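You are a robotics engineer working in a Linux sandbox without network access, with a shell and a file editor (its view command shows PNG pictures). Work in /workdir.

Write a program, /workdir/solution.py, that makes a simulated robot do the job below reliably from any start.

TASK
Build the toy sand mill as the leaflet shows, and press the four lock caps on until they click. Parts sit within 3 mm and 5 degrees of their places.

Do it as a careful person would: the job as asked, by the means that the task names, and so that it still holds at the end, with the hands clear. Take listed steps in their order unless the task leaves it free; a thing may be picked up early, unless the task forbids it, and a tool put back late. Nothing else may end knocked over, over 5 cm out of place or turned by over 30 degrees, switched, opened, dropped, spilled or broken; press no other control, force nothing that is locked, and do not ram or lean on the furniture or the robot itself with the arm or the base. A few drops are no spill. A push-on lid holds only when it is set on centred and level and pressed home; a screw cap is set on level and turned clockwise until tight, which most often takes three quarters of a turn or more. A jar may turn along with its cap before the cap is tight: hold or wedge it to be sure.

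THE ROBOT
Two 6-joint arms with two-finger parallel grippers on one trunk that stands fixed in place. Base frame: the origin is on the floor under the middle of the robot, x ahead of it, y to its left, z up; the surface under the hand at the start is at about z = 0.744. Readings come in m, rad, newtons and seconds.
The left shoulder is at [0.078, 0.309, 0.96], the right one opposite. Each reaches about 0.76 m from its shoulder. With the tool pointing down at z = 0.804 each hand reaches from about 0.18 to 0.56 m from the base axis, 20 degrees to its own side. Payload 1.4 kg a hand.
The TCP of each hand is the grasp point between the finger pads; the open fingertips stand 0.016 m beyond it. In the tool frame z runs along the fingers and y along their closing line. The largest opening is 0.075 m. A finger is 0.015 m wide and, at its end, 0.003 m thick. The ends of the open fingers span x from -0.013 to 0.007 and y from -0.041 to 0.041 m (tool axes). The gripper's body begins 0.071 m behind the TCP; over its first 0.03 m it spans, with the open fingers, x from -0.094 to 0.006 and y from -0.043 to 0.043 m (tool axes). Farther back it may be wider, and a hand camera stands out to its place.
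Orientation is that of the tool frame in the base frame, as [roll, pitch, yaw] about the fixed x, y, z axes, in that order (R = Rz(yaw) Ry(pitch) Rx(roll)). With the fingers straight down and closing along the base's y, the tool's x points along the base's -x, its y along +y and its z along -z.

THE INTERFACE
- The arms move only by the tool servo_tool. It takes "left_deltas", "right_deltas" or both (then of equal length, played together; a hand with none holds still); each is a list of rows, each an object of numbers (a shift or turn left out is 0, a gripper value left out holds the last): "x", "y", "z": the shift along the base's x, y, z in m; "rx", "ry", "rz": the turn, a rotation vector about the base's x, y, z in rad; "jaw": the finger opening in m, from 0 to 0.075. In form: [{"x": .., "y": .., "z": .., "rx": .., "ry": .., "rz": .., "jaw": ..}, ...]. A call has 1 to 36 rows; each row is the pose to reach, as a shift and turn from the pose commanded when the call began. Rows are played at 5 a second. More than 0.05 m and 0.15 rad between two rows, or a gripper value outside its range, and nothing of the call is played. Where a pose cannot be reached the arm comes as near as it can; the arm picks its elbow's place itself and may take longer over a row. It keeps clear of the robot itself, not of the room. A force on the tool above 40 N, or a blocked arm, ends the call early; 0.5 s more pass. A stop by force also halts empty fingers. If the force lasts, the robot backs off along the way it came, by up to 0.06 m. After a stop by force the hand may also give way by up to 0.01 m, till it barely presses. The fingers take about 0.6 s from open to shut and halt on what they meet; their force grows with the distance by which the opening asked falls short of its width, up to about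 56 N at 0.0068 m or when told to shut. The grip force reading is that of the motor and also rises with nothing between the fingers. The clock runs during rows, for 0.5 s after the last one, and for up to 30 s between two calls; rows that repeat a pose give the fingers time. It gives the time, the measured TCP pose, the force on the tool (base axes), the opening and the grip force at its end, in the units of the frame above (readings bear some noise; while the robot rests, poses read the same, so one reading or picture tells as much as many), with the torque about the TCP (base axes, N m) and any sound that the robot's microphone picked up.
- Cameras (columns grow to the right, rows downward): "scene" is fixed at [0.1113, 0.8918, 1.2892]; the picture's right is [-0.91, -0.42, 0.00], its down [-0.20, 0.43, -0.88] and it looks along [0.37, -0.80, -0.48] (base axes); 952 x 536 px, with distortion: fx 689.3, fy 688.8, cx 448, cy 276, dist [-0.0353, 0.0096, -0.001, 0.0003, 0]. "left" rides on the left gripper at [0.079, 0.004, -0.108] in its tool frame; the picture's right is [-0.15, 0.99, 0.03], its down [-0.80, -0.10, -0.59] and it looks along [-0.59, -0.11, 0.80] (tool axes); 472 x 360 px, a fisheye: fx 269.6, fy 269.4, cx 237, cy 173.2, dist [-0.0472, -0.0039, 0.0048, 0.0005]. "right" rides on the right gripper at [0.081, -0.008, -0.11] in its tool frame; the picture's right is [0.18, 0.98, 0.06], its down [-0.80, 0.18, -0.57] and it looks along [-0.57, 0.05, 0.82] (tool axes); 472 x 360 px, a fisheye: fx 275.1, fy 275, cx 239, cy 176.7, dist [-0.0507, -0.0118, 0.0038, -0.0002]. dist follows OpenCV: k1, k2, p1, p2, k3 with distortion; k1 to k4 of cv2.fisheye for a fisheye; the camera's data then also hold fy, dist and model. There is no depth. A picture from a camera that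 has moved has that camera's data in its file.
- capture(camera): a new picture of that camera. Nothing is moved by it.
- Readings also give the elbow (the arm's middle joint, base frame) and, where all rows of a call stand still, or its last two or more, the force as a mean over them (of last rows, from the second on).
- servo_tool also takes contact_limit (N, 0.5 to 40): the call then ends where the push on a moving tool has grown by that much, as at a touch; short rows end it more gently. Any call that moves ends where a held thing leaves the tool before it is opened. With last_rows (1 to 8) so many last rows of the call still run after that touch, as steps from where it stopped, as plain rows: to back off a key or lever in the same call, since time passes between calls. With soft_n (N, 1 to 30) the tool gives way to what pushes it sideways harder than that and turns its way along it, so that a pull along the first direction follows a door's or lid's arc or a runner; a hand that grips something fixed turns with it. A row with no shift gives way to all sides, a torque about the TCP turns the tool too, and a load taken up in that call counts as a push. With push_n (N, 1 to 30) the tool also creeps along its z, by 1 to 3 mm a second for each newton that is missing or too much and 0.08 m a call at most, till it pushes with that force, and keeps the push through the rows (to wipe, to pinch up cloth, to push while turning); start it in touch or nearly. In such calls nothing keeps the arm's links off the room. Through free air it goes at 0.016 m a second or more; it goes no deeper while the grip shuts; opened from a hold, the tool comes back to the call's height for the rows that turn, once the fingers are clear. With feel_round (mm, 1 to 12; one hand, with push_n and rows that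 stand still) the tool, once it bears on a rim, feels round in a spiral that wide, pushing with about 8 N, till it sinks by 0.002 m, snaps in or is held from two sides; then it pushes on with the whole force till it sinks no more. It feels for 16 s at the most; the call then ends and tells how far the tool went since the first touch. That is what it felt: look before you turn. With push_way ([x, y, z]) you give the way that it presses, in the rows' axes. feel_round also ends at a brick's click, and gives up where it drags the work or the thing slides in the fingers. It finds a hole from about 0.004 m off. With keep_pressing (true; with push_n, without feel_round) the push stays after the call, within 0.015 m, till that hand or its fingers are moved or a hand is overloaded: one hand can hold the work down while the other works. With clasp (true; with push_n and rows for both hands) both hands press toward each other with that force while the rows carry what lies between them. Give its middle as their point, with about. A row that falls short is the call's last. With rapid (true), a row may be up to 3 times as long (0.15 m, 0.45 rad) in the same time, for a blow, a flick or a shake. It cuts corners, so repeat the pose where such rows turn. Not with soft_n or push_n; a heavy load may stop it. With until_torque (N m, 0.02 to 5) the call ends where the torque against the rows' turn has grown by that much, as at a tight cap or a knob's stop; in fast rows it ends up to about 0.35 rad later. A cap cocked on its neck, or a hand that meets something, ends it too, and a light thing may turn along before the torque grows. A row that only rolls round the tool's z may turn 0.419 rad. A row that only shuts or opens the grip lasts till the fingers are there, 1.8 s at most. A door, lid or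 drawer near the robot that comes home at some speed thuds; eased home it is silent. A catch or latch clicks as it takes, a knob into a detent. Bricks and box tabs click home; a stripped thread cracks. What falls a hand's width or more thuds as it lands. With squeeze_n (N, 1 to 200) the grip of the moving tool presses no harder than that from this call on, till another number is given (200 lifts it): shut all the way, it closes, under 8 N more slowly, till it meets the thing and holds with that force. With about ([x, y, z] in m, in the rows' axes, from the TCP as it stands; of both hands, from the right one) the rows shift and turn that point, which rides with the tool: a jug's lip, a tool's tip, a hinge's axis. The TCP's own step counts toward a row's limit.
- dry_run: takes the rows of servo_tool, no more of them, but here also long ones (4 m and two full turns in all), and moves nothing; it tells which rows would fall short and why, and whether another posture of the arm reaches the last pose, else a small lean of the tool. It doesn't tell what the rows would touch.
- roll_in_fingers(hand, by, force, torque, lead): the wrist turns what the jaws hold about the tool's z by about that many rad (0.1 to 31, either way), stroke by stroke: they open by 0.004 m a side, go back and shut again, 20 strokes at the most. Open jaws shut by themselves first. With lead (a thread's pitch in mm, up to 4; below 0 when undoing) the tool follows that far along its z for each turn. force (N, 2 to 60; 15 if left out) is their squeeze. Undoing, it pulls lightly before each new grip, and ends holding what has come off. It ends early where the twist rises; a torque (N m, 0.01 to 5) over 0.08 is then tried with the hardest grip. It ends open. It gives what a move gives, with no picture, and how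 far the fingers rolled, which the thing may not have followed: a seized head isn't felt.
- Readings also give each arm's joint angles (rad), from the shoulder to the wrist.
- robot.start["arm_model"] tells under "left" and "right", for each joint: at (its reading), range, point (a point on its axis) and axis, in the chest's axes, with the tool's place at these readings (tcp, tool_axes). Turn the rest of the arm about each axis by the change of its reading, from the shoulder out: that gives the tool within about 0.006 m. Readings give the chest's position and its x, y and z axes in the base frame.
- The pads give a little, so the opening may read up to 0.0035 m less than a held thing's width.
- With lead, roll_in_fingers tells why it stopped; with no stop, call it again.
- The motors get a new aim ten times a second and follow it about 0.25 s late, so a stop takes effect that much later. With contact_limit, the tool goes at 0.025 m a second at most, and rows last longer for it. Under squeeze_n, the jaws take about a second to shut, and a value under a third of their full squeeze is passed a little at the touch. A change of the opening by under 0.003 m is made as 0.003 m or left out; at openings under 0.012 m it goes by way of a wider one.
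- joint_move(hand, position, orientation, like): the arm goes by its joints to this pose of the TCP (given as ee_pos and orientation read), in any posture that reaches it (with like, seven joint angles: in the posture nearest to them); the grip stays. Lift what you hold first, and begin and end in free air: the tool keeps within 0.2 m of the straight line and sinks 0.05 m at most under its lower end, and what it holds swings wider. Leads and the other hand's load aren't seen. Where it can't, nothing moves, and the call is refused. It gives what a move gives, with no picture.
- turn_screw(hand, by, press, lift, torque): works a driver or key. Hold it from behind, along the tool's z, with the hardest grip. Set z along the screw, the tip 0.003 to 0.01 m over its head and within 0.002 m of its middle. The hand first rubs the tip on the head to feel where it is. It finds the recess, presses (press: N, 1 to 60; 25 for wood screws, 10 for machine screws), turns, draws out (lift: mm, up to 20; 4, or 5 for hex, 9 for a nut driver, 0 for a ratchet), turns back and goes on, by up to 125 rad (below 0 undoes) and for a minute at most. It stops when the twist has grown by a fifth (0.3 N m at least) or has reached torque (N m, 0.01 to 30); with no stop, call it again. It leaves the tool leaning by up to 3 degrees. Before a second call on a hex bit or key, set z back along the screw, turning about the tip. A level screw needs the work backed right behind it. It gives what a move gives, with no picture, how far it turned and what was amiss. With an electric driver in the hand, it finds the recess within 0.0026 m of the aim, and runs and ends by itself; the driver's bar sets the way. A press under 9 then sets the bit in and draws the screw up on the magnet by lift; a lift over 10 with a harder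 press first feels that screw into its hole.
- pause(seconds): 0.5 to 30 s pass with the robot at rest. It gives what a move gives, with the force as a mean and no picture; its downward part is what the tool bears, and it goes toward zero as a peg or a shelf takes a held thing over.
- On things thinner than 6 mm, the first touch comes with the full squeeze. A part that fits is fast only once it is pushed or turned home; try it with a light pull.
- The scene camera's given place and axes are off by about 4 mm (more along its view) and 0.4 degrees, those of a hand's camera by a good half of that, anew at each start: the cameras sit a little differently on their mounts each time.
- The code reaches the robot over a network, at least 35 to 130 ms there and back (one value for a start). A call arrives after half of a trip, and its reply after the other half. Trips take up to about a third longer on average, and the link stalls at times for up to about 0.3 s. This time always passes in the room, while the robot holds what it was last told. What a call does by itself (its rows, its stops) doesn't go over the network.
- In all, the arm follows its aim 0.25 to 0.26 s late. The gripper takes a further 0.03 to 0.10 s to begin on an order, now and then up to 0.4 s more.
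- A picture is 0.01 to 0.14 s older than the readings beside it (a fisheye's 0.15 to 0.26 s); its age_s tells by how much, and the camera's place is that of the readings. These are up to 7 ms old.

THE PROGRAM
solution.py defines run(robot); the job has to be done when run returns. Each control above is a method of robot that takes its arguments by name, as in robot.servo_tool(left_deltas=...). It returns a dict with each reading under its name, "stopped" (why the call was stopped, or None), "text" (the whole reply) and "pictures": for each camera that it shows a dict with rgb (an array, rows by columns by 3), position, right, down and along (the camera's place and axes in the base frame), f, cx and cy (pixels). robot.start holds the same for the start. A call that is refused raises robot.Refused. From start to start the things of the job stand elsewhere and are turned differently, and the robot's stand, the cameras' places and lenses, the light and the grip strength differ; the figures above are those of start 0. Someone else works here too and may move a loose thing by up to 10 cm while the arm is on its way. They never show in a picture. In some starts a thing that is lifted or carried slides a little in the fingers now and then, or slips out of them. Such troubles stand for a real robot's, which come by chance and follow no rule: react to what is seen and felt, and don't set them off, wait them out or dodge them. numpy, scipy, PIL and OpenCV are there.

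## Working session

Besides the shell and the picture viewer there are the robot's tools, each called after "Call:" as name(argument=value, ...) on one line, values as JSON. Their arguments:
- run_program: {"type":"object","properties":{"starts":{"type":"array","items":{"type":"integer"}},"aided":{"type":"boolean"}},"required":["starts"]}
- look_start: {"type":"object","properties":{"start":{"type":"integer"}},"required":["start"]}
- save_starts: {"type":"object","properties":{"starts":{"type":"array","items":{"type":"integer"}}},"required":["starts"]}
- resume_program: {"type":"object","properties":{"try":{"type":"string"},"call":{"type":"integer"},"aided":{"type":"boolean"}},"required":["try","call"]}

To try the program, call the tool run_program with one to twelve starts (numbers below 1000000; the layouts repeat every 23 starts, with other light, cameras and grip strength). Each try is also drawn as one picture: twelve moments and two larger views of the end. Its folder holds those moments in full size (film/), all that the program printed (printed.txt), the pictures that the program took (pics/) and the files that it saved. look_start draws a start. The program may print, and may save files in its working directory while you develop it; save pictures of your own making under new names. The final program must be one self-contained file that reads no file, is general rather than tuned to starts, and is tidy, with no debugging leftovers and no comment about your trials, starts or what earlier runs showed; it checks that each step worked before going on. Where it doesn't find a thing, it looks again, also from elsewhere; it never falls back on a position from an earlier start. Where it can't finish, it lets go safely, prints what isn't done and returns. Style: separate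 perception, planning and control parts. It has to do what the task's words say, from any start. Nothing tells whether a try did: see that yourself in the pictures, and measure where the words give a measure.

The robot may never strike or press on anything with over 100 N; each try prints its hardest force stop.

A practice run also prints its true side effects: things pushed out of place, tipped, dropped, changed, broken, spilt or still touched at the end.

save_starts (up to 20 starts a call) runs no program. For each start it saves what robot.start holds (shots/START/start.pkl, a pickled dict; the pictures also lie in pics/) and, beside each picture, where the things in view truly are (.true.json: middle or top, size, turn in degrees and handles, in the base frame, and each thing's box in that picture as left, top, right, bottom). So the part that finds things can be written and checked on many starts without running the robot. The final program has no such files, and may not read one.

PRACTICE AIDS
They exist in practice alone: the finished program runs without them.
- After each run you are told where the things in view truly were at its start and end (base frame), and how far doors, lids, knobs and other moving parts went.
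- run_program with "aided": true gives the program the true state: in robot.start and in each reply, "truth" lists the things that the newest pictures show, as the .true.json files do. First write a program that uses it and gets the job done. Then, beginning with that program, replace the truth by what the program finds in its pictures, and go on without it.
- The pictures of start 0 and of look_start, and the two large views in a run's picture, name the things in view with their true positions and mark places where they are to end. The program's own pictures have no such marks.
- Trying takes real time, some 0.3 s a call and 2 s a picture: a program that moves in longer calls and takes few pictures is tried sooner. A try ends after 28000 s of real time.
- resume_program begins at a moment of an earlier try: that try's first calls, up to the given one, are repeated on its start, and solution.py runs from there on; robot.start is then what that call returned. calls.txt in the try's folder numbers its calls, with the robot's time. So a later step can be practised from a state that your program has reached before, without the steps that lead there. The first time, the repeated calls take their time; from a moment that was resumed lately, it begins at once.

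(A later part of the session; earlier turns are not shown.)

```bash
cd /workdir && sed -n 1,400p src/d_world.py
```

```text
# ======================================================================================
# Perception: one Kalman filter over the parts, the cameras and the arms' true geometry
# ======================================================================================

Posture = collections.namedtuple("Posture", "joints lag gap gripping")


class Guess:
    """A pose, with the slopes of its twist by the filter's state."""

    def __init__(self, T, slopes):
        self.T, self.slopes = T, slopes

    def __matmul__(self, other):
        if isinstance(other, Guess):
            return Guess(self.T @ other.T, self.slopes + adjoint(self.T) @ other.slopes)
        return Guess(self.T @ other, self.slopes)

    def inverse(self):
        T = inverse(self.T)
        return Guess(T, -adjoint(T) @ self.slopes)


class Node:
    """An uncertain pose: six numbers of the state shift it and turn it about a pivot."""

    def __init__(self, world, T, sigmas):
        self.world, self.index = world, world.allot(sigmas)
        self.reference, self.pivot = T, T[:3, 3]

    def reset(self, T, sigmas, pivot=None):
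        self.reference, self.pivot = T, T[:3, 3] if pivot is None else np.asarray(pivot, float)
        self.world.x[self.index] = 0
        self.world.P[self.index] = self.world.P[:, self.index] = 0
        self.loosen(sigmas)

    def loosen(self, sigmas):
        self.world.P[self.index, self.index] += np.square(sigmas)

    def guess(self):
        x = self.world.x[self.index]
        slopes = np.zeros((6, len(self.world.x)))
        slopes[:, self.index] = adjoint(pose(self.pivot + x[:3]))
        return Guess(pose(self.pivot + x[:3], rot(x[3:])) @ shifted(self.reference, -self.pivot), slopes)


class ArmModel:
    """Where the tool truly is for given joint readings: offsets, sag, backlash and a wandering rest."""

    TERMS = np.array([[0.025, 0.02, 0.02, 0.055, 0.05, 0.06],       # offset
                      [0.004, 0.006, 0.006, 0.006, 0.006, 0.003],   # gain
                      [0, 0.0015, 0.0015, 0.002, 0.002, 0],         # sag per N m
                      [0, 0.002, 0.002, 0.002, 0.002, 0],           # backlash taken up by weight
                      [0.002, 0.0015, 0.0015, 0.002, 0.002, 0.002]])  # backlash taken up by friction
    WANDER = np.array([0.0013, 0.0012, 0.0015, 0.002, 0.002, 0.002])
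    MASSES = np.array([1.5, 1.0, 0.47, 0.4, 0.7])

    def __init__(self, world, kinematics, mount):
        self.world, self.kin, self.stated_mount = world, kinematics, mount
        self.terms, self.wander = world.allot(self.TERMS.ravel()), world.allot(self.WANDER)
        self.stand = Node(world, pose(kinematics.origin), [0.012, 0.012, 0.008, 0.012, 0.015, 0])
        self.flange = Node(world, np.eye(4), [0.0015, 0.001, 0.002, 0.004, 0.004, 0])
        self.mount = Node(world, mount, [0.002] * 3 + [0.004] * 3)

    def weight_torques(self, q):
        _, points, axes = self.kin.chain(q)
        centres = np.vstack([(points[1:5] + points[2:]) / 2, points[5] + 0.08 * axes[5]])
        moments = np.array([self.MASSES[max(j - 1, 0):] @ (centres[max(j - 1, 0):] - points[j]) for j in range(6)])
        return 9.81 * (moments[:, 0] * axes[:, 1] - moments[:, 1] * axes[:, 0])

    def corrected(self, q, lag):
        torques = self.weight_torques(q)
        features = np.array([np.ones(6), q - [0, 0.4, 1.4, 1, 0, 0], torques - [0, 6, 5, 0, 0, 0],
                             np.tanh(torques / [1, 0.3, 0.3, 0.08, 0.08, 1]), lag])
        x = self.world.x
        return q + (features * x[self.terms].reshape(-1, 6)).sum(0) + x[self.wander], features

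    def footing(self):
        return self.stand.guess() @ pose(-self.kin.origin)

    def tool(self, q, lag=np.zeros(6)):
        q, features = self.corrected(q, lag)
        T, points, axes = self.kin.chain(q)
        twists = np.vstack([np.cross(points, axes).T, axes.T])
        slopes = np.zeros((6, len(self.world.x)))
        slopes[:, self.terms] = np.tile(twists, len(features)) * features.ravel()
        slopes[:, self.wander] = twists
        return self.footing() @ Guess(T, slopes) @ self.flange.guess()

    def true_joints(self, T):
        """The true joint angles for one tool pose or a stack of them."""
        return self.kin.inverse(inverse(self.footing().T) @ T @ inverse(self.flange.guess().T))

    def slack(self, q):
        """Distance of true joint angles from the limits, which hold for the readings too."""
        return np.minimum(self.kin.slack(q), self.kin.slack(q - self.world.x[self.terms[:6]]))

    def joints_for(self, T, lag=np.zeros(6)):
        """Joint readings for a true tool pose, or for the nearest one that the arm reaches."""
        q = self.kin.nearest(T)
        for _ in range(3):
            q = self.kin.nearest(moved(T, difference(self.kin.forward(q), self.tool(q, lag).T)))
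        return q


class Part:
    """A part of the kit. Its holder is None on the table, a hand's name, or the part that it sits on."""

    def __init__(self, kind, node):
        self.kind, self.node, self.shape = kind, node, SHAPES[kind]
        self.holder, self.known, self.built = None, False, kind == "base"

    def play(self):
        """How far it may have moved unnoticed."""
        if self.holder in HANDS:
            return np.array([0.0015, 0.0005, 0.0015, 0.02, 0.04, 0.02])
        if self.holder is None:
            lean = 0.04 if self.kind in WHEELS else 0.002
            return np.array([0.002, 0.002, 0.0001, lean, lean, 0.03])
        return np.array([0.0006, 0.0006, 0.001, 0.012, 0.3 if self.kind in WHEELS else 0.012, 0.012])


class World:
    SIZE = 208
    BLUR = {"yellow": 0.3, "orange": 0.25, "dark": 0.5}

    def __init__(self, start):
        self.x, self.P, self.used = np.zeros(self.SIZE), np.zeros((self.SIZE, self.SIZE)), 0
        self.table = Node(self, pose([0, 0, 0.742]), [0, 0, 0.008, 0, 0, 0])
        self.size_index = self.allot([0.025])[0]
        self.swell = dict(zip(("scene",) + HANDS, self.allot([0.15] * 3)))
        self.x[list(self.swell.values())] = -0.18
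        stated = {name: Picture(name, data, {}).stated for name, data in start["pictures"].items()}
        self.scene_camera = Node(self, stated["scene"], [0.005] * 3 + [0.008] * 3)
        self.arms = {h: ArmModel(self, Kinematics(h, start), inverse(read_pose(start, h)) @ stated[h]) for h in HANDS}
        self.parts = [Part(kind, Node(self, np.eye(4), [0] * 6)) for kind, count in KIT.items() for _ in range(count)]
        self.base = self.parts[0]
        self.postures, self.tints, self.first_doubt = {}, {name: [] for name in stated}, self.P.copy()

    def allot(self, sigmas):
        index = np.arange(self.used, self.used + len(sigmas))
        self.P[index, index] = np.square(sigmas)
        self.used += len(sigmas)
        return index

    @property
    def scale(self):
        return 1 + self.x[self.size_index]

    @property
    def table_height(self):
        return self.table.guess().T[2, 3]

    def known(self):
        return [part for part in self.parts if part.known and (part.holder is not self.base or self.base.known)]

    def held(self, hand):
        return next((part for part in self.known() if part.holder == hand), None)

    def frame(self, holder, cache=None):
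        cache = {} if cache is None else cache
        if holder not in cache:
            if holder is None:
                cache[holder] = self.table.guess()
            elif holder in HANDS:
                cache[holder] = self.arms[holder].tool(*self.postures[holder][:2])
            else:
                cache[holder] = self.frame(holder.holder, cache) @ holder.node.guess()
        return cache[holder]

    def where(self, thing):
        """Pose of a part or of a hand's tool."""
        return self.frame(thing).T

    def scene(self):
        return [(part, self.where(part)) for part in self.known()]

    def attach(self, part, holder, T, doubt=1.0, pivot=None):
        """From now on the part rides on this holder, at about this pose in the room."""
        local = inverse(self.where(holder)) @ T
        part.holder, part.known = holder, True
        part.node.reset(local, part.play() * doubt, pivot)

    def lay(self, part, T, doubt=2.0):
        """Take the part to rest on the table, turned like this pose."""
        lowest = apply(T, part.shape.corners * self.scale)[:, 2].min()
        free = 8 if part.kind in WHEELS or T[2, 2] < 0.95 else 1
        self.attach(part, None, shifted(T, EZ * (self.table_height - lowest)),
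                    np.array([doubt, doubt, free, min(free, 3), min(free, 3), doubt]))

    def lose(self, part):
        """The part is somewhere on the table, likely near the spot under its last place."""
        self.lay(part, pose(self.where(part)[:3, 3]))
        part.known = False

    def advance(self, postures):
        """Take in new readings; what the arm models don't explain changes as the joints move."""
        for hand, posture in postures.items():
            travel = np.abs(posture.joints - self.postures.get(hand, posture).joints)
            kept = np.exp(-travel / 0.12 - min(travel.max() / 0.04, 0.1))
            index = self.arms[hand].wander
            self.x[index] *= kept
            self.P[index] *= kept[:, None]
            self.P[:, index] *= kept
            self.P[index, index] += (1 - kept ** 2) * ArmModel.WANDER ** 2
        self.postures = dict(postures)

    def view(self, picture):
        """The camera's pose, and each body's owner, kind and pose in the camera."""
        cache = {}
        if picture.name == "scene":
            camera = self.scene_camera.guess()
        else:
            camera = self.frame(picture.name, cache) @ self.arms[picture.name].mount.guess()
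        eye = camera.inverse()
        things = [(part, part.kind, eye @ self.frame(part, cache)) for part in self.known()]
        for hand, posture in self.postures.items():
            tool = eye @ self.frame(hand, cache)
            things += [(hand, "finger+", tool @ pose(EY * posture.gap / 2)),
                       (hand, "finger-", tool @ pose(-EY * posture.gap / 2)), (None, "palm", tool)]
            if hand != picture.name:
                points = self.arms[hand].kin.chain(posture.joints)[1]
                things.append((None, "bracket", tool))
                for kind, a, b in zip(("link", "link", "wrist"), points[1:], points[2:]):
                    things.append((None, kind, eye @ pose(a, turning(EZ, b - a))))
        return camera.T, things

    def bodies(self, things):
        return [(kind, guess.T, self.scale if kind in KIT else 1.0) for _, kind, guess in things]

    def learn_table(self, picture):
        tint, tints = picture.table_tint(self.table_height), self.tints[picture.name]
        if tint is not None:
            tints.append(tint)
        picture.table = np.median(tints or [USUAL_TABLE], 0)

    def observe(self, picture, watched=()):
        """Fit the state to a picture. Parts that don't match are sought in widening circles, and then left out.
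        Whether a part has moved in a hand is for that hand's camera to tell."""
        self.advance(picture.postures)
        picture.camera = self.view(picture)[0]
        self.learn_table(picture)
        x, P, strikes = self.x, self.P, collections.Counter()
        afar = [part for part in self.parts if part.holder in HANDS and part.holder != picture.name]
        for _ in range(5):
            self.x, self.P = x.copy(), P.copy()
            for part, count in strikes.items():
                part.node.loosen(part.play() * (0, 1, 3.5, 0)[count])
            ignored = [part for part in strikes if strikes[part] == 3]
            posterior, misfits = self.fit(picture, ignored)
            odd = [part for part, misfit in misfits.items() if part not in ignored
                   and (misfit > 22 or ((part in watched or strikes[part]) and shown([picture], part) is False))]
            if not odd:
                break
            strikes.update({part: 3 if part in afar else 1 for part in odd})
        self.P = posterior
        for part in ignored:
            picture.matches[part] = (picture.matches.get(part, (0,))[0] * (part not in afar), 0.0)

    def fit(self, picture, ignored):
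        """An iterated filter update on the edges. Gives the new covariance and each part's misfit."""
        prior, limit = self.x.copy(), None
        posterior, misfits = self.P, {}
        for _ in range(9):
            things = self.view(picture)[1]
            bodies = self.bodies(things)
            outline = self.telling_edges(picture, things)
            if not len(outline.body):
                break
            reach = self.reach(picture, outline, things)
            if limit is None:
                limit = min(reach.max(), 18.0)
                sure = np.percentile(np.append(reach[outline.body < len(self.known())], 50), 20)
                if sure > 14:
                    outline.common_shift(picture, bodies, min(1.5 * sure, 50))
            reach = np.clip(reach, 2.5, max(limit, 2.5))
            outline.seek(picture, bodies, reach)
            for again in range(2):
                things = self.view(picture)[1] if again else things
                H, g, misfits = self.normal_equations(picture, outline, things, reach, ignored)
                posterior = np.linalg.solve(np.eye(self.SIZE) + self.P @ H, self.P)
                self.x = prior - posterior @ (g + H @ (prior - self.x))
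            if limit <= 2.5:
                break
            limit /= 1.7
        picture.camera = self.view(picture)[0]
        return (posterior + posterior.T) / 2, misfits

    def telling_edges(self, picture, things):
        """The outlines of the parts and of the camera's own empty fingers. The sieve's glossy disc shows no colour
        when seen edge on, and in the hopper its near half is easily mixed up with the hopper's rim."""
        outline = Outline(picture, self.bodies(things), [
            index for index, (owner, kind, _) in enumerate(things)
            if kind in KIT or (owner == picture.name and not self.postures[owner].gripping)])
        for index, (owner, kind, guess) in enumerate(things):
            if kind == "sieve":
                eye = unit(inverse(guess.T)[:3, 3])
                misleading = (abs(eye[2]) < 0.4) | ((owner.holder is self.base) & (outline.local @ eye > -0.005))
                outline.keep(~(misleading & (outline.body == index) & (outline.local[:, 2] < 0.003)))
        return outline

    def reach(self, picture, outline, things):
        """How far from each outline point its edge may lie, in pixels."""
        reach = np.zeros(len(outline.body))
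        across = (picture.rays(outline.pixel + outline.normal) - unit(outline.point)) * picture.focal[0] ** 2
        across /= np.linalg.norm(outline.point, axis=1, keepdims=True)
        slopes = np.c_[across, np.cross(outline.point, across)]
        for index in np.unique(outline.body):
            own, twist = outline.body == index, things[index][2].slopes
            variance = ((slopes[own] @ (twist @ self.P @ twist.T)) * slopes[own]).sum(1)
            reach[own] = 2.5 + 2.5 * np.sqrt(np.abs(variance))
        return reach

    def normal_equations(self, picture, outline, things, reach, ignored):
        H, g, misfits = np.zeros_like(self.P), np.zeros_like(self.x), {}
        swell = self.swell[picture.name]
        picture.matches = {}
        for index in np.unique(outline.body):
            owner, kind, guess = things[index]
            is_part = kind in KIT
            residual, slopes, weight, matched = outline.equations(index, guess.T, self.scale if is_part else 1.0,
                                                                  self.x[swell], reach[outline.body == index] / 4)
            share = matched.mean()
            h, pull = slopes.T * weight @ slopes, slopes.T @ (weight * residual)
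            damping = np.linalg.inv(np.eye(8) + h @ self.shared_error(picture, kind, guess.T))
            h, pull = damping @ h, damping @ pull
            chain = np.vstack([guess.slopes, np.zeros((2, self.SIZE))])
            chain[6, self.size_index] = chain[7, swell] = is_part
            trusted = share > 0.4 and len(residual) >= 6 and owner not in ignored
            if is_part:
                own = chain[:, owner.node.index] * owner.play()
                misfits[owner] = trusted * (pull @ own) @ np.linalg.solve(own.T @ h @ own + np.eye(6), pull @ own)
                picture.matches[owner] = (len(residual), share)
            if trusted:
                H += chain.T @ h @ chain
                g += chain.T @ pull
        return H, g, misfits

    def shared_error(self, picture, kind, T):
        """Covariance of the error that all edges of one body have in common."""
        shape = SHAPES[kind]
        centre = apply(T, shape.centre)
        pixels = self.BLUR.get(PAINT.get(kind, "dark"), 0.15)
        shift = math.hypot(pixels * np.linalg.norm(centre) / picture.focal[0], 0.00007)
        about = np.eye(8)
        about[:6, :6] = adjoint(pose(centre))
        return about * np.square([shift] * 3 + [shift / shape.radius] * 3 + [0.001, pixels]) @ about.T

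    def replay(self, pictures):
        """Estimate everything anew from these pictures, beginning at the present best guess."""
        now = self.postures
        self.P = self.first_doubt * 0.1
        for part in self.known():
            self.lay(part, self.where(part))
        for picture in pictures:
            self.observe(picture)
        self.advance(now)
        return self


# ======================================================================================
# Perception: finding parts on the table
# ======================================================================================

class Finder:
    """Looks for parts that aren't known yet in pictures whose cameras' poses are."""

    def __init__(self, world, pictures):
        self.world, self.pictures = world, pictures
        self.likes, self.robot_bodies = [], []
        now = world.postures
        for picture in pictures:
            world.postures = picture.postures
            robot = [body for body in world.bodies(world.view(picture)[1]) if body[0] not in KIT]
            self.robot_bodies.append(robot)
            self.likes.append(self.colour_maps(picture, robot))
        world.postures = now

    @staticmethod
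    def colour_maps(picture, robot):
        """At half size: how much each pixel looks like each paint, and how much like none."""
        size = (picture.width // 2, picture.height // 2)
        rgb = cv2.resize(picture.rgb, size, interpolation=cv2.INTER_AREA).astype(np.float32)
        pixels = np.stack(np.meshgrid(np.arange(1.5, picture.width, 4), np.arange(1.5, picture.height, 4)), -1)
        hidden = (first_hits(robot, picture.rays(pixels.reshape(-1, 2)))[0] >= 0).reshape(pixels.shape[:2])
        clear = cv2.resize((picture.inside(pixels, 0) & ~hidden).astype(np.float32), size) > 0.9
        colours = chroma(rgb)
        maps = {paint: likeness(colours, paint, picture.table) for paint in COLOURS}
        maps["none"] = (1 - np.max(list(maps.values()), axis=0)) * clear
        maps["white"] = likeness(colours, "white", picture.table) * np.clip((rgb.min(2) - 60) / 30, 0, 1) * clear
        maps["table"] = maps["none"] * (np.linalg.norm(colours - picture.table, axis=-1) < 0.085) * (rgb.max(2) > 55)
        return {name: (255 * value).astype(np.uint8) for name, value in maps.items()}

    def votes(self, points, names):
        """For points in the room, the sums of some colour maps over the pictures."""
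        total = np.zeros((len(names), len(points)))
        for picture, maps in zip(self.pictures, self.likes):
            pixels = picture.locate(points)
```

```bash
cd /workdir && sed -n 400,660p src/d_world.py; cat src/x_dbg.py src/x_log.py src/x_run.py mk.sh att.py mv.sh
```

```text
            pixels = picture.locate(points)
            seen = np.flatnonzero(picture.inside(pixels, 1))
            u, v = ((pixels[seen] + 0.5) / 2).astype(int).T
            total[:, seen] += np.array([maps[name][v, u] for name in names]) / 255
        return total

    def support(self, points, paint):
        """From -1.5 to 1: whether the pictures agree that there is something of this paint at the points."""
        own, bare = self.votes(points, (paint, "none"))
        bare = np.maximum(bare - own, 0) if paint == "white" else bare
        return (own - 1.5 * bare) / (own + bare + 0.7)

    def bare_table(self, spots):
        """Whether the pictures show the table top at these spots (x, y)."""
        table, bare = self.votes(level(spots, self.world.table_height), ("table", "none"))
        return table > 0.6 * bare + 0.2

    def table_top(self):
        """Spots on the table top (x, y), each with its distance from the edge and from things that aren't parts."""
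        x, y = np.meshgrid(np.arange(0.17, 0.8, 0.015), np.arange(-0.8, 0.8, 0.015))
        spots = np.c_[x.ravel(), y.ravel()]
        top = self.bare_table(spots)
        for height in (0.005, 0.04):
            top |= self.taken(level(spots, self.world.table_height + height), 0.02)
        inland = ndimage.distance_transform_edt(ndimage.binary_closing(top.reshape(x.shape), np.ones((3, 3)))) * 0.015
        return np.dstack([x, y, inland])[::2, ::2][inland[::2, ::2] > 0]

    def hot_spots(self, kind, height):
        """Separate places on the table where something of this kind's paint shows at this height."""
        x, y = np.meshgrid(np.arange(0.1, 0.92, 0.008), np.arange(-0.95, 0.95, 0.008))
        spots = level(np.c_[x.ravel(), y.ravel()], height)
        support = self.support(spots, PAINT[kind]).reshape(x.shape)
        support = ndimage.uniform_filter(support, {"base": 13, "deck": 9, "hopper": 4, "sieve": 3}.get(kind, 1)).ravel()
        spots, support = spots[support > -0.6], support[support > -0.6]
        support[self.taken(spots, 0.004) | (self.votes(spots, [PAINT[kind]])[0] < 0.3)] = -9
        radius = SHAPES[kind].radius
        around = self.bare_table((spots[:, None, :2] + circle(radius + 0.012, 12)).reshape(-1, 2))
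        doubt = np.maximum(0.65 - around.reshape(-1, 12).mean(1), 0)
        if kind == "deck":
            doubt += np.maximum(self.support(spots + 0.09 * EZ, "white") + 0.3, 0)
        support -= doubt
        for _ in range(5):
            if support.max(initial=-9) < -0.8:
                return
            best = support.argmax()
            support[np.linalg.norm(spots - spots[best], axis=1) < max(0.8 * radius, 0.018)] = -9
            yield spots[best] * [1, 1, 0], doubt[best]

    def candidates(self, kind, lean, count):
        """The most promising poses of a part that rests with this lean."""
        world, shape = self.world, SHAPES[kind]
        rest = pose(turn=rot(EX * lean))
        rest = shifted(rest, -apply(rest, shape.centre * world.scale))
        rest[2, 3] += world.table_height - apply(rest, shape.corners * world.scale)[:, 2].min()
        probes = apply(rest, shape.spread(28, 0.002) * world.scale)
        core = shape.spread(200, 0.002)
        core = apply(rest, core[np.linalg.norm(core - shape.centre, axis=1).argmin()] * world.scale)
        upright = abs(math.sin(lean)) < 0.01
        yaws = [0.0] if kind in ROUND and upright else np.radians(np.arange(0, 180 if upright else 360, 12))
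        turned = np.array([probes @ rot(EZ * yaw).T for yaw in yaws])
        grid = level(np.array(list(itertools.product(range(-2, 3), repeat=2))), 0)
        scored = []
        for spot, doubt in self.hot_spots(kind, core[2]):
            spots = np.tile(spot, (len(yaws), 1))
            for step in np.array([0.3, 0.15, 0.06]) * min(shape.radius, 0.055):
                points = spots[:, None, None] + step * grid[:, None] + turned[:, None]
                score = self.support(points.reshape(-1, 3), PAINT[kind]).reshape(points.shape[:3]).mean(2)
                spots = spots + step * grid[(score - 0.001 * (grid ** 2).sum(1)).argmax(1)]
            score = score.max(1)
            peaks = np.flatnonzero(score >= ndimage.maximum_filter1d(score, 5, mode="wrap"))
            peaks = peaks[np.argsort(-score[peaks])[:2]]
            scored += [(score[i] - doubt, spots[i], yaws[i]) for i in peaks if score[i] > -0.4]
        return [pose(spot, rot(EZ * yaw)) @ rest for _, spot, yaw in sorted(scored, key=lambda s: -s[0])[:count]]

    def taken(self, points, margin):
        return clearances(self.world, self.world.known(), points, margin + 0.001) < margin

    def refine(self, kind, T):
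        """Slide and turn a pose onto the edges. Gives the pose, the share of matched edges and their number."""
        world = self.world
        centre = apply(T, SHAPES[kind].centre)
        others = [(part.kind, world.where(part)) for part in world.known()]
        views = []
        for picture, robot in zip(self.pictures, self.robot_bodies):
            eye = inverse(picture.camera)
            bodies = [(k, eye @ other, world.scale) for k, other in others] + robot
            if picture.inside(picture.locate(centre[None]))[0]:
                count = len(Outline(picture, [(kind, eye @ T, world.scale)] + bodies, [0]).body)
                views.append((count, picture, eye, bodies))
        views = sorted((v for v in views if v[0] >= 8), key=lambda v: -v[0])[:4]
        shares, matched = [0.0], 0.0
        for reach in (9.0, 5.0, 3.0, 3.0) if views else ():
            H, g, shares, matched = np.diag([1e3, 1e3, 5.0]), np.zeros(3), [], 0.0
            for _, picture, eye, bodies in views:
                bodies = [(kind, eye @ T, world.scale)] + bodies
                outline = Outline(picture, bodies, [0])
                outline.seek(picture, bodies, reach)
                residual, slopes, weight, good = outline.equations(0, eye @ T, world.scale, -0.18, reach / 3.6)
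                slopes = slopes[:, :6] @ adjoint(eye @ pose(T[:3, 3]))[:, [0, 1, 5]]
                shares.append(good.sum() / max(len(good), 1))
                matched += good.sum()
                H += slopes.T * weight @ slopes
                g += slopes.T @ (weight * residual)
            if np.mean(shares) < 0.3:
                break
            step = -np.linalg.solve(H, g)
            T = moved(T, np.array([step[0], step[1], 0, 0, 0, step[2]]))
        return T, float(np.mean(sorted(shares)[len(shares) // 3:])), matched

    def best_pose(self, part, lean):
        """The share of matched edges and the pose that fits best for a part that rests with this lean."""
        def best_of(candidates, best, enough):
            for T in candidates:
                if best[0] > enough:
                    break
                T, share, matched = self.refine(part.kind, T)
                inside = self.taken(apply(T, part.shape.spread(28, 0.002) * self.world.scale), -0.001).mean()
                if matched >= 18 and inside < 0.05 and share > best[0]:
                    best = share, T
            return best

        last = [T for T in [self.world.where(part)] if abs(lean_of(part.kind, T) - lean) < 0.1]
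        share, T = best_of(self.candidates(part.kind, lean, 5) + last, (0.4, None), 0.9)
        if T is not None and (part.kind not in ROUND or abs(T[2, 2]) < 0.99):
            centre = apply(T, part.shape.centre * self.world.scale)
            yaws = np.radians(np.arange(22.5, 180 if T[2, 2] > 0.99 else 360, 22.5))
            turned = (pose(centre, rot(EZ * yaw)) @ shifted(T, -centre) for yaw in yaws)
            share, T = best_of(turned, (share, T), 1.0 if part.kind == "deck" else 0.9)
        return share, T

    def find(self, part, leans, least):
        """A part's pose, turned as near to its last one as its symmetry allows, or None."""
        share, T = max((self.best_pose(part, lean) for lean in leans), key=lambda found: found[0])
        if share <= least:
            return None
        return min(T @ symmetries(part.kind), key=lambda twin: apart(twin, self.world.where(part)))


def find_base(world, pictures):
    """Make the base known from the one picture that shows it best, and give that picture."""
    x, P, now = world.x.copy(), world.P.copy(), world.postures
    best = (45, None, None)
    for picture in pictures:
        world.learn_table(picture)
    for picture in pictures:
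        for T in Finder(world, [picture]).candidates("base", 0.0, 2):
            world.lay(world.base, T, 6.0)
            world.observe(picture)
            count, share = picture.matches.get(world.base, (0, 0.0))
            if share > 0.8 and abs(world.scale - 1) < 0.08:
                best = max(best, (count * share ** 3, picture, T), key=lambda b: b[0])
            world.x, world.P, world.postures, world.base.known = x.copy(), P.copy(), now, False
            picture.camera = picture.stated
        if best[0] > 90:
            break
    if best[1] is not None:
        world.lay(world.base, best[2], 6.0)
    return best[1]


def make_map(world, pictures):
    """Calibrate the cameras on the base, then find the other parts and calibrate on them too."""
    now = world.postures
    if not world.base.known:
        seed = find_base(world, pictures)
        if seed is None:
            return
        centre = world.where(world.base)[None, :3, 3]
        off_centre = lambda p: (p is not seed) * np.linalg.norm((p.locate(centre)[0] - p.middle) / p.focal + [0, 0.25])
        for picture in sorted(pictures, key=off_centre):
            x, P = world.x.copy(), world.P.copy()
            world.observe(picture)
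            count, share = picture.matches.get(world.base, (0, 0.0))
            if count < 25 or share < 0.7:
                world.x, world.P = x, P
                picture.matches = {}
    for least in (0.7, 0.62):
        for picture in pictures:
            world.advance(picture.postures)
            if len(picture.matches) < 3:
                picture.camera = world.view(picture)[0]
        finder = Finder(world, pictures)
        for part in world.parts:
            T = None if part.known else finder.find(part, [0.0], least)
            if T is not None:
                world.lay(part, T)
        world.replay(sorted(pictures, key=lambda p: p.name != "scene"))
        if len(world.known()) == len(world.parts):
            break
    world.advance(now)


def regain(world, part, pictures):
    """Move a part's believed pose to where, some way around, its silhouette covers its colour best."""
    rng, shape, scale = np.random.default_rng(0), part.shape, world.scale
    local, holder, paint = part.node.guess().T, world.where(part.holder), PAINT[part.kind]
    centre, views = apply(local, shape.centre * scale), []
    for picture in pictures:
        camera, things = world.view(picture)
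        others = [body for thing, body in zip(things, world.bodies(things)) if thing[0] is not part]
        eye = inverse(camera) @ holder
        rays = unit(apply(eye, centre + (shape.radius + 0.015) * rng.uniform(-1, 1, (900, 3))))
        rays = rays[picture.inside(picture.project(rays))]
        if len(rays):
            which, depth = first_hits(others, rays)
            gain = likeness(chroma(picture.sample(picture.project(rays)[None])[0]), paint, picture.table) - 0.5
            explained = np.array([PAINT.get(body[0]) == paint for body in others] + [False])[which]
            views.append((eye, rays, depth, np.where(explained, np.minimum(gain, 0), gain)))

    def varied(step):
        step = step * part.play()
        return pose(centre + step[:3], rot(step[3:])) @ shifted(local, -centre)

    def loss(step):
        T = varied(step)
        return 0.01 * step @ step - sum(gain[first_hits([(part.kind, eye @ T, scale)], rays)[1] < depth].sum()
                                        for eye, rays, depth, gain in views)

    steps = rng.normal(0, 9, (80, 6))
    for _ in range(12):
        best = np.array(sorted(steps, key=loss)[:12])
        steps = np.vstack([best[:3], rng.multivariate_normal(best.mean(0), 1.4 * np.cov(best.T) + 0.1 * np.eye(6), 45)])
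    world.attach(part, part.holder, holder @ varied(steps[0]), 1.5)


def track(world, pictures, parts):
    """Follow parts through pictures of one moment. Gives those that are neither where they were nor near there."""
    def observe():
        for picture in pictures:
            world.observe(picture, parts)

    observe()
    for part in sorted(parts, key=lambda part: part is not world.base):
        if shown(pictures, part) is False:
            dbg("      regain", part.kind)  # dev
            before = world.x.copy(), world.P.copy(), part.node.reference, part.node.pivot
            regain(world, part, pictures)
            observe()
            if not shown(pictures, part):
                world.x, world.P, part.node.reference, part.node.pivot = before
                yield part


def clearances(world, parts, points, far):
    """Each point's distance from the nearest of these parts, up to a limit."""
    nearest, scale = np.full(len(points), float(far)), world.scale
    for part in parts:
        T = world.where(part)
        middle = apply(T, part.shape.centre * scale)
        near = np.flatnonzero(((points - middle) ** 2).sum(1) < (part.shape.radius * scale + far) ** 2)
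        if len(near):
            distance = part.shape.distance(apply(inverse(T), points[near]) / scale) * scale
            nearest[near] = np.minimum(nearest[near], distance)
    return nearest

np.set_printoptions(precision=1, suppress=True, linewidth=200)
def dbg(*a): print(*a, flush=True, file=DBG)
def dbg_picture(rig, pic, watched):
    w = rig.world; now = w.postures; w.postures = pic.postures; cam, th = w.view(pic); w.postures = now
    B = [(kd, inverse(pic.camera) @ cam @ T if kd in KIT else T, s) for kd, T, s in w.bodies(th)]
    ol = Outline(pic, B, range(len(B))); k = 2; im = cv2.resize(pic.rgb, None, fx=k, fy=k, interpolation=cv2.INTER_CUBIC)
    for p in ol.pixel: cv2.circle(im, tuple(((p + .5) * k * 16 - 8).astype(int).tolist()), 12, (0, 255, 255), -1, cv2.LINE_AA, 4)
    rig.npic = getattr(rig, 'npic', 0) + 1; os.makedirs('o', exist_ok=True)
    if pic.name == 'scene' and watched:
        im = cv2.getRectSubPix(im, (944, 720), tuple(map(float, 2 * pic.locate(w.where(watched[0])[None, :3, 3])[0])))
    cv2.imwrite('o/%03d.jpg' % rig.npic, im[:, :, ::-1], [1, 85])
    dbg('      pic', rig.npic, pic.name, ' '.join('%s %d/%.2f' % (p.kind, *pic.matches.get(p, (0, 0))) for p in dict.fromkeys(watched)))
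def dbg_move(b, m):
    t = b.world.where(m.part) @ m.hold.T
    dbg('MOVE', m.part.kind, m.hand, 'tilt %.0f' % np.degrees(np.arctan2(-t[2, 0], -t[2, 2])), 'width %.0f' % (m.hold.width * 1000), m.action, 'cost %.1f' % m.cost, b.world.where(m.part)[:3, 3] * 1000, '->', m.goal[:3, 3] * 1000, 'call', b.rig.robot.n - 1, 'wall %.0f cpu %.0f' % (time.time() - b.rig.robot.t0, time.process_time()))
def dbg_truth(b, part):
    th = b.rig.robot.out.get('truth')
    if not th: return
    base = [t for t in th if t['name'] == 'mill base']; c = b.world.where(part)[:3, 3]
    own = sorted((t for t in th if t['name'] == NAMES[part.kind]), key=lambda t: np.linalg.norm(t['centre'][:2] - c[:2]))
    if base and own:
        B = pose(base[0]['centre'][:2] + [base[0]['foot_top_z'][0]], rot(EZ * np.radians(base[0]['yaw']))); t = own[0]
        dbg('   TRUTH', apply(inverse(B), t['centre']) * 1000 / b.world.scale, 'z', (np.array(t['foot_top_z']) - B[2, 3]) * 1000 / b.world.scale, 'yaw', wrap(t['yaw'] - base[0]['yaw'], 180), 'tilt', t['tilt'], 'base', base[0]['centre'], base[0]['yaw'])
def dbg_checkpoint(b):
    r = b.rig.robot; b.rig.robot = None; os.makedirs('ck', exist_ok=True)
    class P(pickle.Pickler):
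        def persistent_id(self, o):
            if isinstance(o, Shape): return 'S' + [k for k, v in SHAPES.items() if v is o][0]
            if isinstance(o, type) and globals().get(o.__name__) is o: return 'C' + o.__name__
    with open('ck/%d.pkl' % (r.n - 1), 'wb') as f: P(f).dump(b)
    b.rig.robot = r
def load_checkpoint(path):
    class U(pickle.Unpickler):
        def persistent_load(self, k): return SHAPES[k[1:]] if k[0] == 'S' else globals()[k[1:]]
    return U(open(path, 'rb')).load()

import pickle, time, os, sys, threading, faulthandler
class Logged:
    """Development wrapper that records each call and kills a run that hangs."""
    LIMIT = 3000
    def __init__(self, robot):
        self.r = robot; self.start = robot.start; self.Refused = robot.Refused
        self.f = open('log.pkl', 'wb'); self.n = 0; self.t0 = self.last = time.time()
        self.put('start', {}, robot.start)
        threading.Thread(target=self.dog, daemon=True).start()
    def dog(self):
        while time.time() - self.last < 300 and time.time() - self.t0 < self.LIMIT + 120: time.sleep(2)
        print('WATCHDOG', flush=True); faulthandler.dump_traceback(open('hang.txt', 'w')); os._exit(3)
    def put(self, name, kw, out):
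        o = dict(out); o['pictures'] = {c: dict(p, rgb=cv2.imencode('.png', p['rgb'])[1]) for c, p in (out.get('pictures') or {}).items()}
        pickle.dump((name, kw, o), self.f); self.f.flush(); self.n += 1
    def __getattr__(self, name):
        fn = getattr(self.r, name)
        def call(**kw):
            if time.time() - self.t0 > self.LIMIT: raise SystemError('time limit of the dev run')
            t = time.time(); out = fn(**kw); out['wall'] = time.time() - t; self.last = time.time()
            self.put(name, kw, out); self.out = out
            odd = [l for l in out['text'].split('\n') if not l.startswith(('left_', 'right_', 'chest ', 'time:', 'left joints allow', 'right joints allow', 'taken'))]
            if odd and name != 'capture' and 'DBG' in globals(): dbg('      !!', self.n - 1, odd)
            return out
        return call
def run(robot):
    global DBG
    DBG = open('dbg.txt', 'w')
    robot = Logged(robot)
    try:
        if robot.start['time'] > 0:
            path = open('/workdir/resume.txt').read().strip()
            b = load_checkpoint(path); b.rig.robot = robot; robot.n += int(os.path.basename(path)[:-4]); b.rig.read(robot.start)
        else:
            b = Builder(robot)
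        b.build(); b.finish()
    except Exception:
        import traceback; dbg(traceback.format_exc()); print('crash')
    dbg('END wall %.0f cpu %.0f' % (time.time() - robot.t0, time.process_time()))
#!/bin/bash
# mk.sh dev-tail : builds a dev solution
cat $(ls src/[a-h]_*.py | grep -v dev) src/x_log.py "$@" > solution.py && python3 -m py_compile solution.py
import glob,sys,re
for d in sorted(glob.glob(f'/workdir/runs/{sys.argv[1]}*')):
    out=[];n=0
    for l in open(d+'/dbg.txt'):
        if l.startswith('MOVE'):
            w=l.split();out.append([w[1][:2]+w[2][0].upper()+w[4]+{'fit':'','relay':'>','slide':'~'}[w[7]],0,''])
        elif l.startswith('   in ['): out[-1][1]+=1
        elif l.startswith('SETBACK') and out: out[-1][2]+='!'
        elif 'ABSENT' in l: out[-1][2]+='A'
        elif 'thud' in l: out[-1][2]+='T'
        elif l.startswith(('DONE','NOT DONE','END','Traceback')): out.append([l.strip(),0,''])
    print(d.split('start')[1],' '.join(a+(':%d'%b if b>1 else '')+c for a,b,c in out))
#!/bin/bash
# mv.sh run n [exclude] : the n-th move's log
awk -v n=$2 '/^MOVE/{k++} k==n' runs/$1/dbg.txt | grep -Ev "${3:-^$}" | sed 's/  */ /g; s/array//g' | cut -c1-${W:-160}
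```

```bash
cd /workdir && ls runs | tail -20 && python3 att.py 010 && cat t15.py && cat ed.py
```

```text
005_start0
005_start10
005_start3
007_start0
008_start3
008_start6
009_start2
009_start3
009_start4
009_start6
009_start7
009_start9
010_start1
010_start11
010_start16
010_start17
010_start19
010_start2
010_start5
010_start8
1 shL30 shL30A biR45> biR20 taL20 taL20 smL55> smR20! smR45 deR20 caR20:2 caR30 caR20 caR20 hoR50 siR30!!!!!!!!!! NOT DONE ['hopper sieve'] [] END wall 1195 cpu 95
11 taR30> shR38 shR64>! shR68> shR20 biR60> biR20 taR20 taR20 smR30> smR20 deR20 caR30 caR30 caR20 caR20 hoR30 siR30!!!!!!!!!! NOT DONE ['hopper sieve'] [] END wall 1138 cpu 92
16 baL30~ deR0~ deR0~ deR0~ deR0~ shL20> shR30 shL10> shR30 biR30 taL30 taL20> taR30 smL20> smR30 deR55>A deL38:6! deL45> deL38 caR30:6 caR30:2 caR45:4 caR38 hoR38 siR38 DONE [] ['lock cap', 'lock cap', 'sand hopper'] END wall 1804 cpu 126
17 caR0~ shL30 shL30 biR20 taL20 taL20 smL20 deL45 caL38 caR38 caR20 caR50 hoR38 siR38! siR38:2!!!!!!!!! NOT DONE ['hopper sieve'] ['lock cap'] END wall 1267 cpu 103
19 shL20 shL30:2 biL10 taL20 taL20! taL20 smL55> smL20:6! smL22> smL20 deL20 caR30:2 caR38 caL45 caL45 hoR45 siR20>! siR20> siL20 DONE [] [] END wall 1173 cpu 64
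2 shL10 shL30 biL20 taL20:2 taL20 smL20:2 deR50 caL30 caL30 caL38 caR45:6! caR46> caL20 hoL30 siL30 DONE [] [] END wall 1350 cpu 63
5 shL20 shL38 biR20> biL20 taL20 taL30 smR20> smL30 deL20 caL20 caL30 caR50 caR38 hoL30 siL30 DONE [] [] END wall 860 cpu 52
8 shL20 shL30> shL20 biR60> biR20 taL20 taL20 smR45> smL20 deR30 caL30 caR30:2 caR20 caR30 hoL20! hoL20 siR38!!!!!!!!!! NOT DONE ['hopper sieve'] [] END wall 1136 cpu 90
from lib import *
def mkworld(l,dx=0,dy=0):
    st=pickle.load(open(f'shots/0/start.pkl','rb'));w=World(st)
    w.advance({h:Posture(w.arms[h].kin.joints(st),np.zeros(6),0.075,False) for h in HANDS})
    parts,z,s=truth_parts(LAY[l]);w.x[w.size_index]=s-1;w.x[w.table.index[2]]=z-0.742
    for k,T in parts: w.lay([p for p in w.parts if p.kind==k and not p.known][0],shifted(T,[dx,dy,0]))
    P=np.array([w.where(p)[:2,3] for p in w.parts]);lo,hi=P.min(0)-0.05,P.max(0)+0.03
    g=np.array(list(itertools.product(np.arange(lo[0],hi[0],0.03),np.arange(lo[1],hi[1],0.03))))
    return w,np.c_[g,np.minimum(g-lo,hi-g).min(1)]
def desc(m,T):
    tl=lambda t:round(np.degrees(np.arctan2(-t[2,0],-t[2,2])));a,b=tl(T@m.hold.T),tl(m.goal@m.hold.seated)
    return '%s:%s%d%s%s%s(%.0f)'%(m.part.kind[:2],m.hand[0].upper(),a,'/%d'%b if abs(a-b)>5 else '','p%d'%m.hold.cost if m.hold.cost else '',{'fit':'','relay':'>','slide':'~'}[m.action],m.cost)
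def simulate(w,spots,upto=None):
    seats=leaflet(w.base);F=Foreman(w,seats,spots);out=[]
    for seat in seats:
        for k in range(14):
            m=F.next_move(seat,False)
            if m is None: out.append(seat.kind+':NONE');break
            out.append(desc(m,w.where(m.part)))
            if m.action=='fit': break
            g=m.goal
            if m.action=='relay' and g[2,2]>0.45 and m.part.kind in ROUND: g=pose(g[:3,3])
            w.lay(m.part,g)
        p=m.part if m and m.action=='fit' else [p for p in F.loose() if p.kind==seat.kind][0]
        w.attach(p,w.base,seat.nominal(w));p.built=True;seat.part=p
    return out
if __name__=='__main__':
  for l in map(int,sys.argv[2:]) if sys.argv[2:] else range(23):
    w,spots=mkworld(l,float(sys.argv[1]));t=time.time();out=simulate(w,spots)
    print(l,'%.0fs'%(time.time()-t),' '.join(out),flush=True)
def sub(path,a,b,n=1):
    path='/workdir/src/'+path
    s=open(path).read();assert s.count(a)>=1,(path,a);assert n==0 or s.count(a)==1,('many',a);open(path,'w').write(s.replace(a,b))
def between(path,a,b,new):
    """Replace from the start of a up to (not including) b; b None = to the end."""
    path='/workdir/src/'+path
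    s=open(path).read();i=s.index(a);j=len(s) if b is None else s.index(b,i+1);open(path,'w').write(s[:i]+new+s[j:])
```

```bash
cd /workdir && for d in runs/010*; do echo $d; grep -E "^MOVE (deck|hopper|sieve)|RESULT|TRUTH" $d/dbg.txt | awk '/^MOVE/{k=$2} /^MOVE (deck|hopper|sieve)/{f=1} f&&/RESULT|TRUTH/{print k, $0; if($1=="TRUTH") f=0}' | sed 's/  */ /g' | cut -c1-110; done
```

```text
runs/010_start1
deck RESULT [ 0.6 0.1 -1.3 -2.1 9.4 3129.3] [0.1 1. 0.4]
deck TRUTH [ -1.1 0.9 160.5] z [149.4 170.6] yaw -1.0 tilt 0 base [0.482, -0.017, 0.75] 172.0
hopper RESULT [ -0.3 -1.4 0.2 -21.2 1.4 -21.3] [1.6 1.5 1.2]
hopper TRUTH [ -0.9 -1.1 182.9] z [156.6 210.2] yaw -33.0 tilt 0 base [0.482, -0.017, 0.75] 172.0
sieve RESULT [-3. -1.4 1.8 -4.5 7.9 7.1] [3. 2.7 0.5]
sieve TRUTH [ 1. 0.1 215.3] z [203.1 226.4] yaw 38.0 tilt 0 base [0.482, -0.017, 0.75] 172.0
runs/010_start11
deck RESULT [ 0.3 -0.1 -1.5 4. -0.2 -4.4] [0.2 1.5 0.2]
deck TRUTH [ 0. 0. 160.1] z [149.2 170.1] yaw 0.0 tilt 0 base [0.573, -0.35, 0.747] 10.0
hopper RESULT [ -0.3 -1. -0.5 -19.8 16.5 -7.5] [1.5 1.1 1.5]
hopper TRUTH [ 0. 0. 183.2] z [156.3 210. ] yaw -18.0 tilt 0 base [0.573, -0.35, 0.747] 10.0
sieve RESULT [-3. 0. 3.5 76.8 46. 81.9] [2.4 4.3 5.1]
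sieve TRUTH [ -2.9 0.5 214.1] z [203.1 226. ] yaw -34.0 tilt 0 base [0.573, -0.35, 0.747] 10.0
runs/010_start16
deck RESULT [-0.1 -0.1 0.5 -2. 6.7 4.8] [0.2 0.5 0.4]
deck TRUTH [ 0.1 -35.1 46.2] z [11.3 80.1] yaw 0.0 tilt 0 base [0.568, -0.032, 0.743] -128.0
deck RESULT [ 1.3 0.4 -2.3 -5.9 -21.3 -3137.7] [0.3 1.9 0.6]
deck TRUTH [ 0. -0. 160.9] z [150.6 171.2] yaw 1.0 tilt 0 base [0.566, -0.033, 0.743] -129.0
hopper RESULT [ -0.4 -2. -0.6 -11.5 15.8 33.7] [2.8 1.2 1.1]
hopper TRUTH [ 2.9 -0.3 184. ] z [157.2 210.9] yaw -33.0 tilt 0 base [0.566, -0.032, 0.743] -129.0
sieve RESULT [-2.9 -0.9 0.1 -0.9 -5.2 35.8] [0.9 0.6 0.3]
sieve TRUTH [ 3.6 -1.1 216.1] z [204.7 227.5] yaw 82.0 tilt 0 base [0.566, -0.032, 0.743] -129.0
runs/010_start17
deck RESULT [-0.9 -0.1 -0.9 5.9 -3. -1.3] [0.6 1.2 0.4]
deck TRUTH [ 0. 0. 159.1] z [149. 170.2] yaw 0.0 tilt 0 base [0.476, 0.057, 0.761] -162.0
hopper RESULT [ -0.7 -1.1 0.4 -12.9 -8.4 -5.7] [1.1 1.7 0.9]
hopper TRUTH [ -1.3 -0.7 182.7] z [155.3 209. ] yaw 19.0 tilt 0 base [0.476, 0.057, 0.761] -162.0
sieve RESULT [-0.5 0.8 2.1 52.5 50.8 24.5] [1.6 3.3 4.2]
sieve TRUTH [ -2.2 -0.3 214.3] z [202.1 225.4] yaw 22.0 tilt 0 base [0.476, 0.057, 0.761] -162.0
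runs/010_start19
deck RESULT [ 0. 0.1 -1.2 -11.9 7.1 3124. ] [0.9 1. 1.3]
deck TRUTH [ -1. -0.1 160.6] z [150.3 171. ] yaw -1.0 tilt 0 base [0.485, 0.113, 0.761] -94.0
hopper RESULT [ 0.1 -2.2 -1.2 -15.6 -18. 5.8] [2. 0.2 1.4]
hopper TRUTH [ 1.1 -1. 183.6] z [156.6 210.5] yaw 30.0 tilt 0 base [0.485, 0.113, 0.761] -94.0
sieve RESULT [-1.7 0.1 1.5 -8.5 25.2 17.4] [2.2 2.1 1.5]
sieve TRUTH [ 0.1 -1. 215.8] z [204.4 227.2] yaw 11.0 tilt 0 base [0.485, 0.113, 0.761] -94.0
runs/010_start2
deck RESULT [ 0.3 0.8 -1.2 -9.9 -1.8 5.4] [0.3 1.5 0.9]
deck TRUTH [ 0.4 0.9 160. ] z [149.2 169.8] yaw 0.0 tilt 0 base [0.564, 0.124, 0.748] -64.0
hopper RESULT [ 0.2 0.5 -0. -0.9 -5.4 -8.6] [0.6 1.6 0.3]
hopper TRUTH [ 0.4 0.9 182.7] z [156.2 209.3] yaw -60.0 tilt 0 base [0.564, 0.124, 0.748] -64.0
sieve RESULT [-2.5 1.6 0.9 -8.2 -4.4 12.9] [1.5 1. 0.5]
sieve TRUTH [ -1.3 -0.5 214.2] z [202.4 226. ] yaw 73.0 tilt 0 base [0.564, 0.124, 0.748] -64.0
runs/010_start5
deck RESULT [ 0.7 -0.7 -1.8 0.1 -12.8 1. ] [0.3 1.7 0.7]
deck TRUTH [ -1. -1. 160.3] z [149.6 170.9] yaw 0.0 tilt 0 base [0.542, 0.116, 0.744] 89.0
hopper RESULT [ 0.2 -0.3 0.3 4.5 7.4 12.7] [0.1 1.6 0.5]
hopper TRUTH [ -1. -1. 183.8] z [156.6 210.1] yaw -30.0 tilt 0 base [0.542, 0.116, 0.744] 89.0
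sieve RESULT [-1.9 -0.5 0.9 -2.1 2.1 -7.5] [1.8 1.1 0.2]
sieve TRUTH [ -0. 1. 215.] z [203.3 226.6] yaw -59.0 tilt 0 base [0.542, 0.116, 0.744] 89.0
runs/010_start8
deck RESULT [-0.7 -0.3 -1.3 -4.6 -2.7 -1.5] [1. 1.2 0.3]
deck TRUTH [ 0. -1. 159.1] z [149.3 169.9] yaw 0.0 tilt 0 base [0.428, 0.09, 0.754] -2.0
hopper RESULT [ 0.2 0.6 -0.1 -4.2 -1.5 36.7] [0.7 1.6 0.3]
hopper TRUTH [ -0. 1. 182.8] z [156.2 209.3] yaw -63.0 tilt 0 base [0.428, 0.09, 0.754] -2.0
sieve RESULT [-2.3 -1. 2.4 91.3 30.6 32. ] [2.5 3. 5.5]
sieve TRUTH [ -1. -0. 214.2] z [202.4 226. ] yaw -51.0 tilt 0 base [0.428, 0.09, 0.754] -2.0
```

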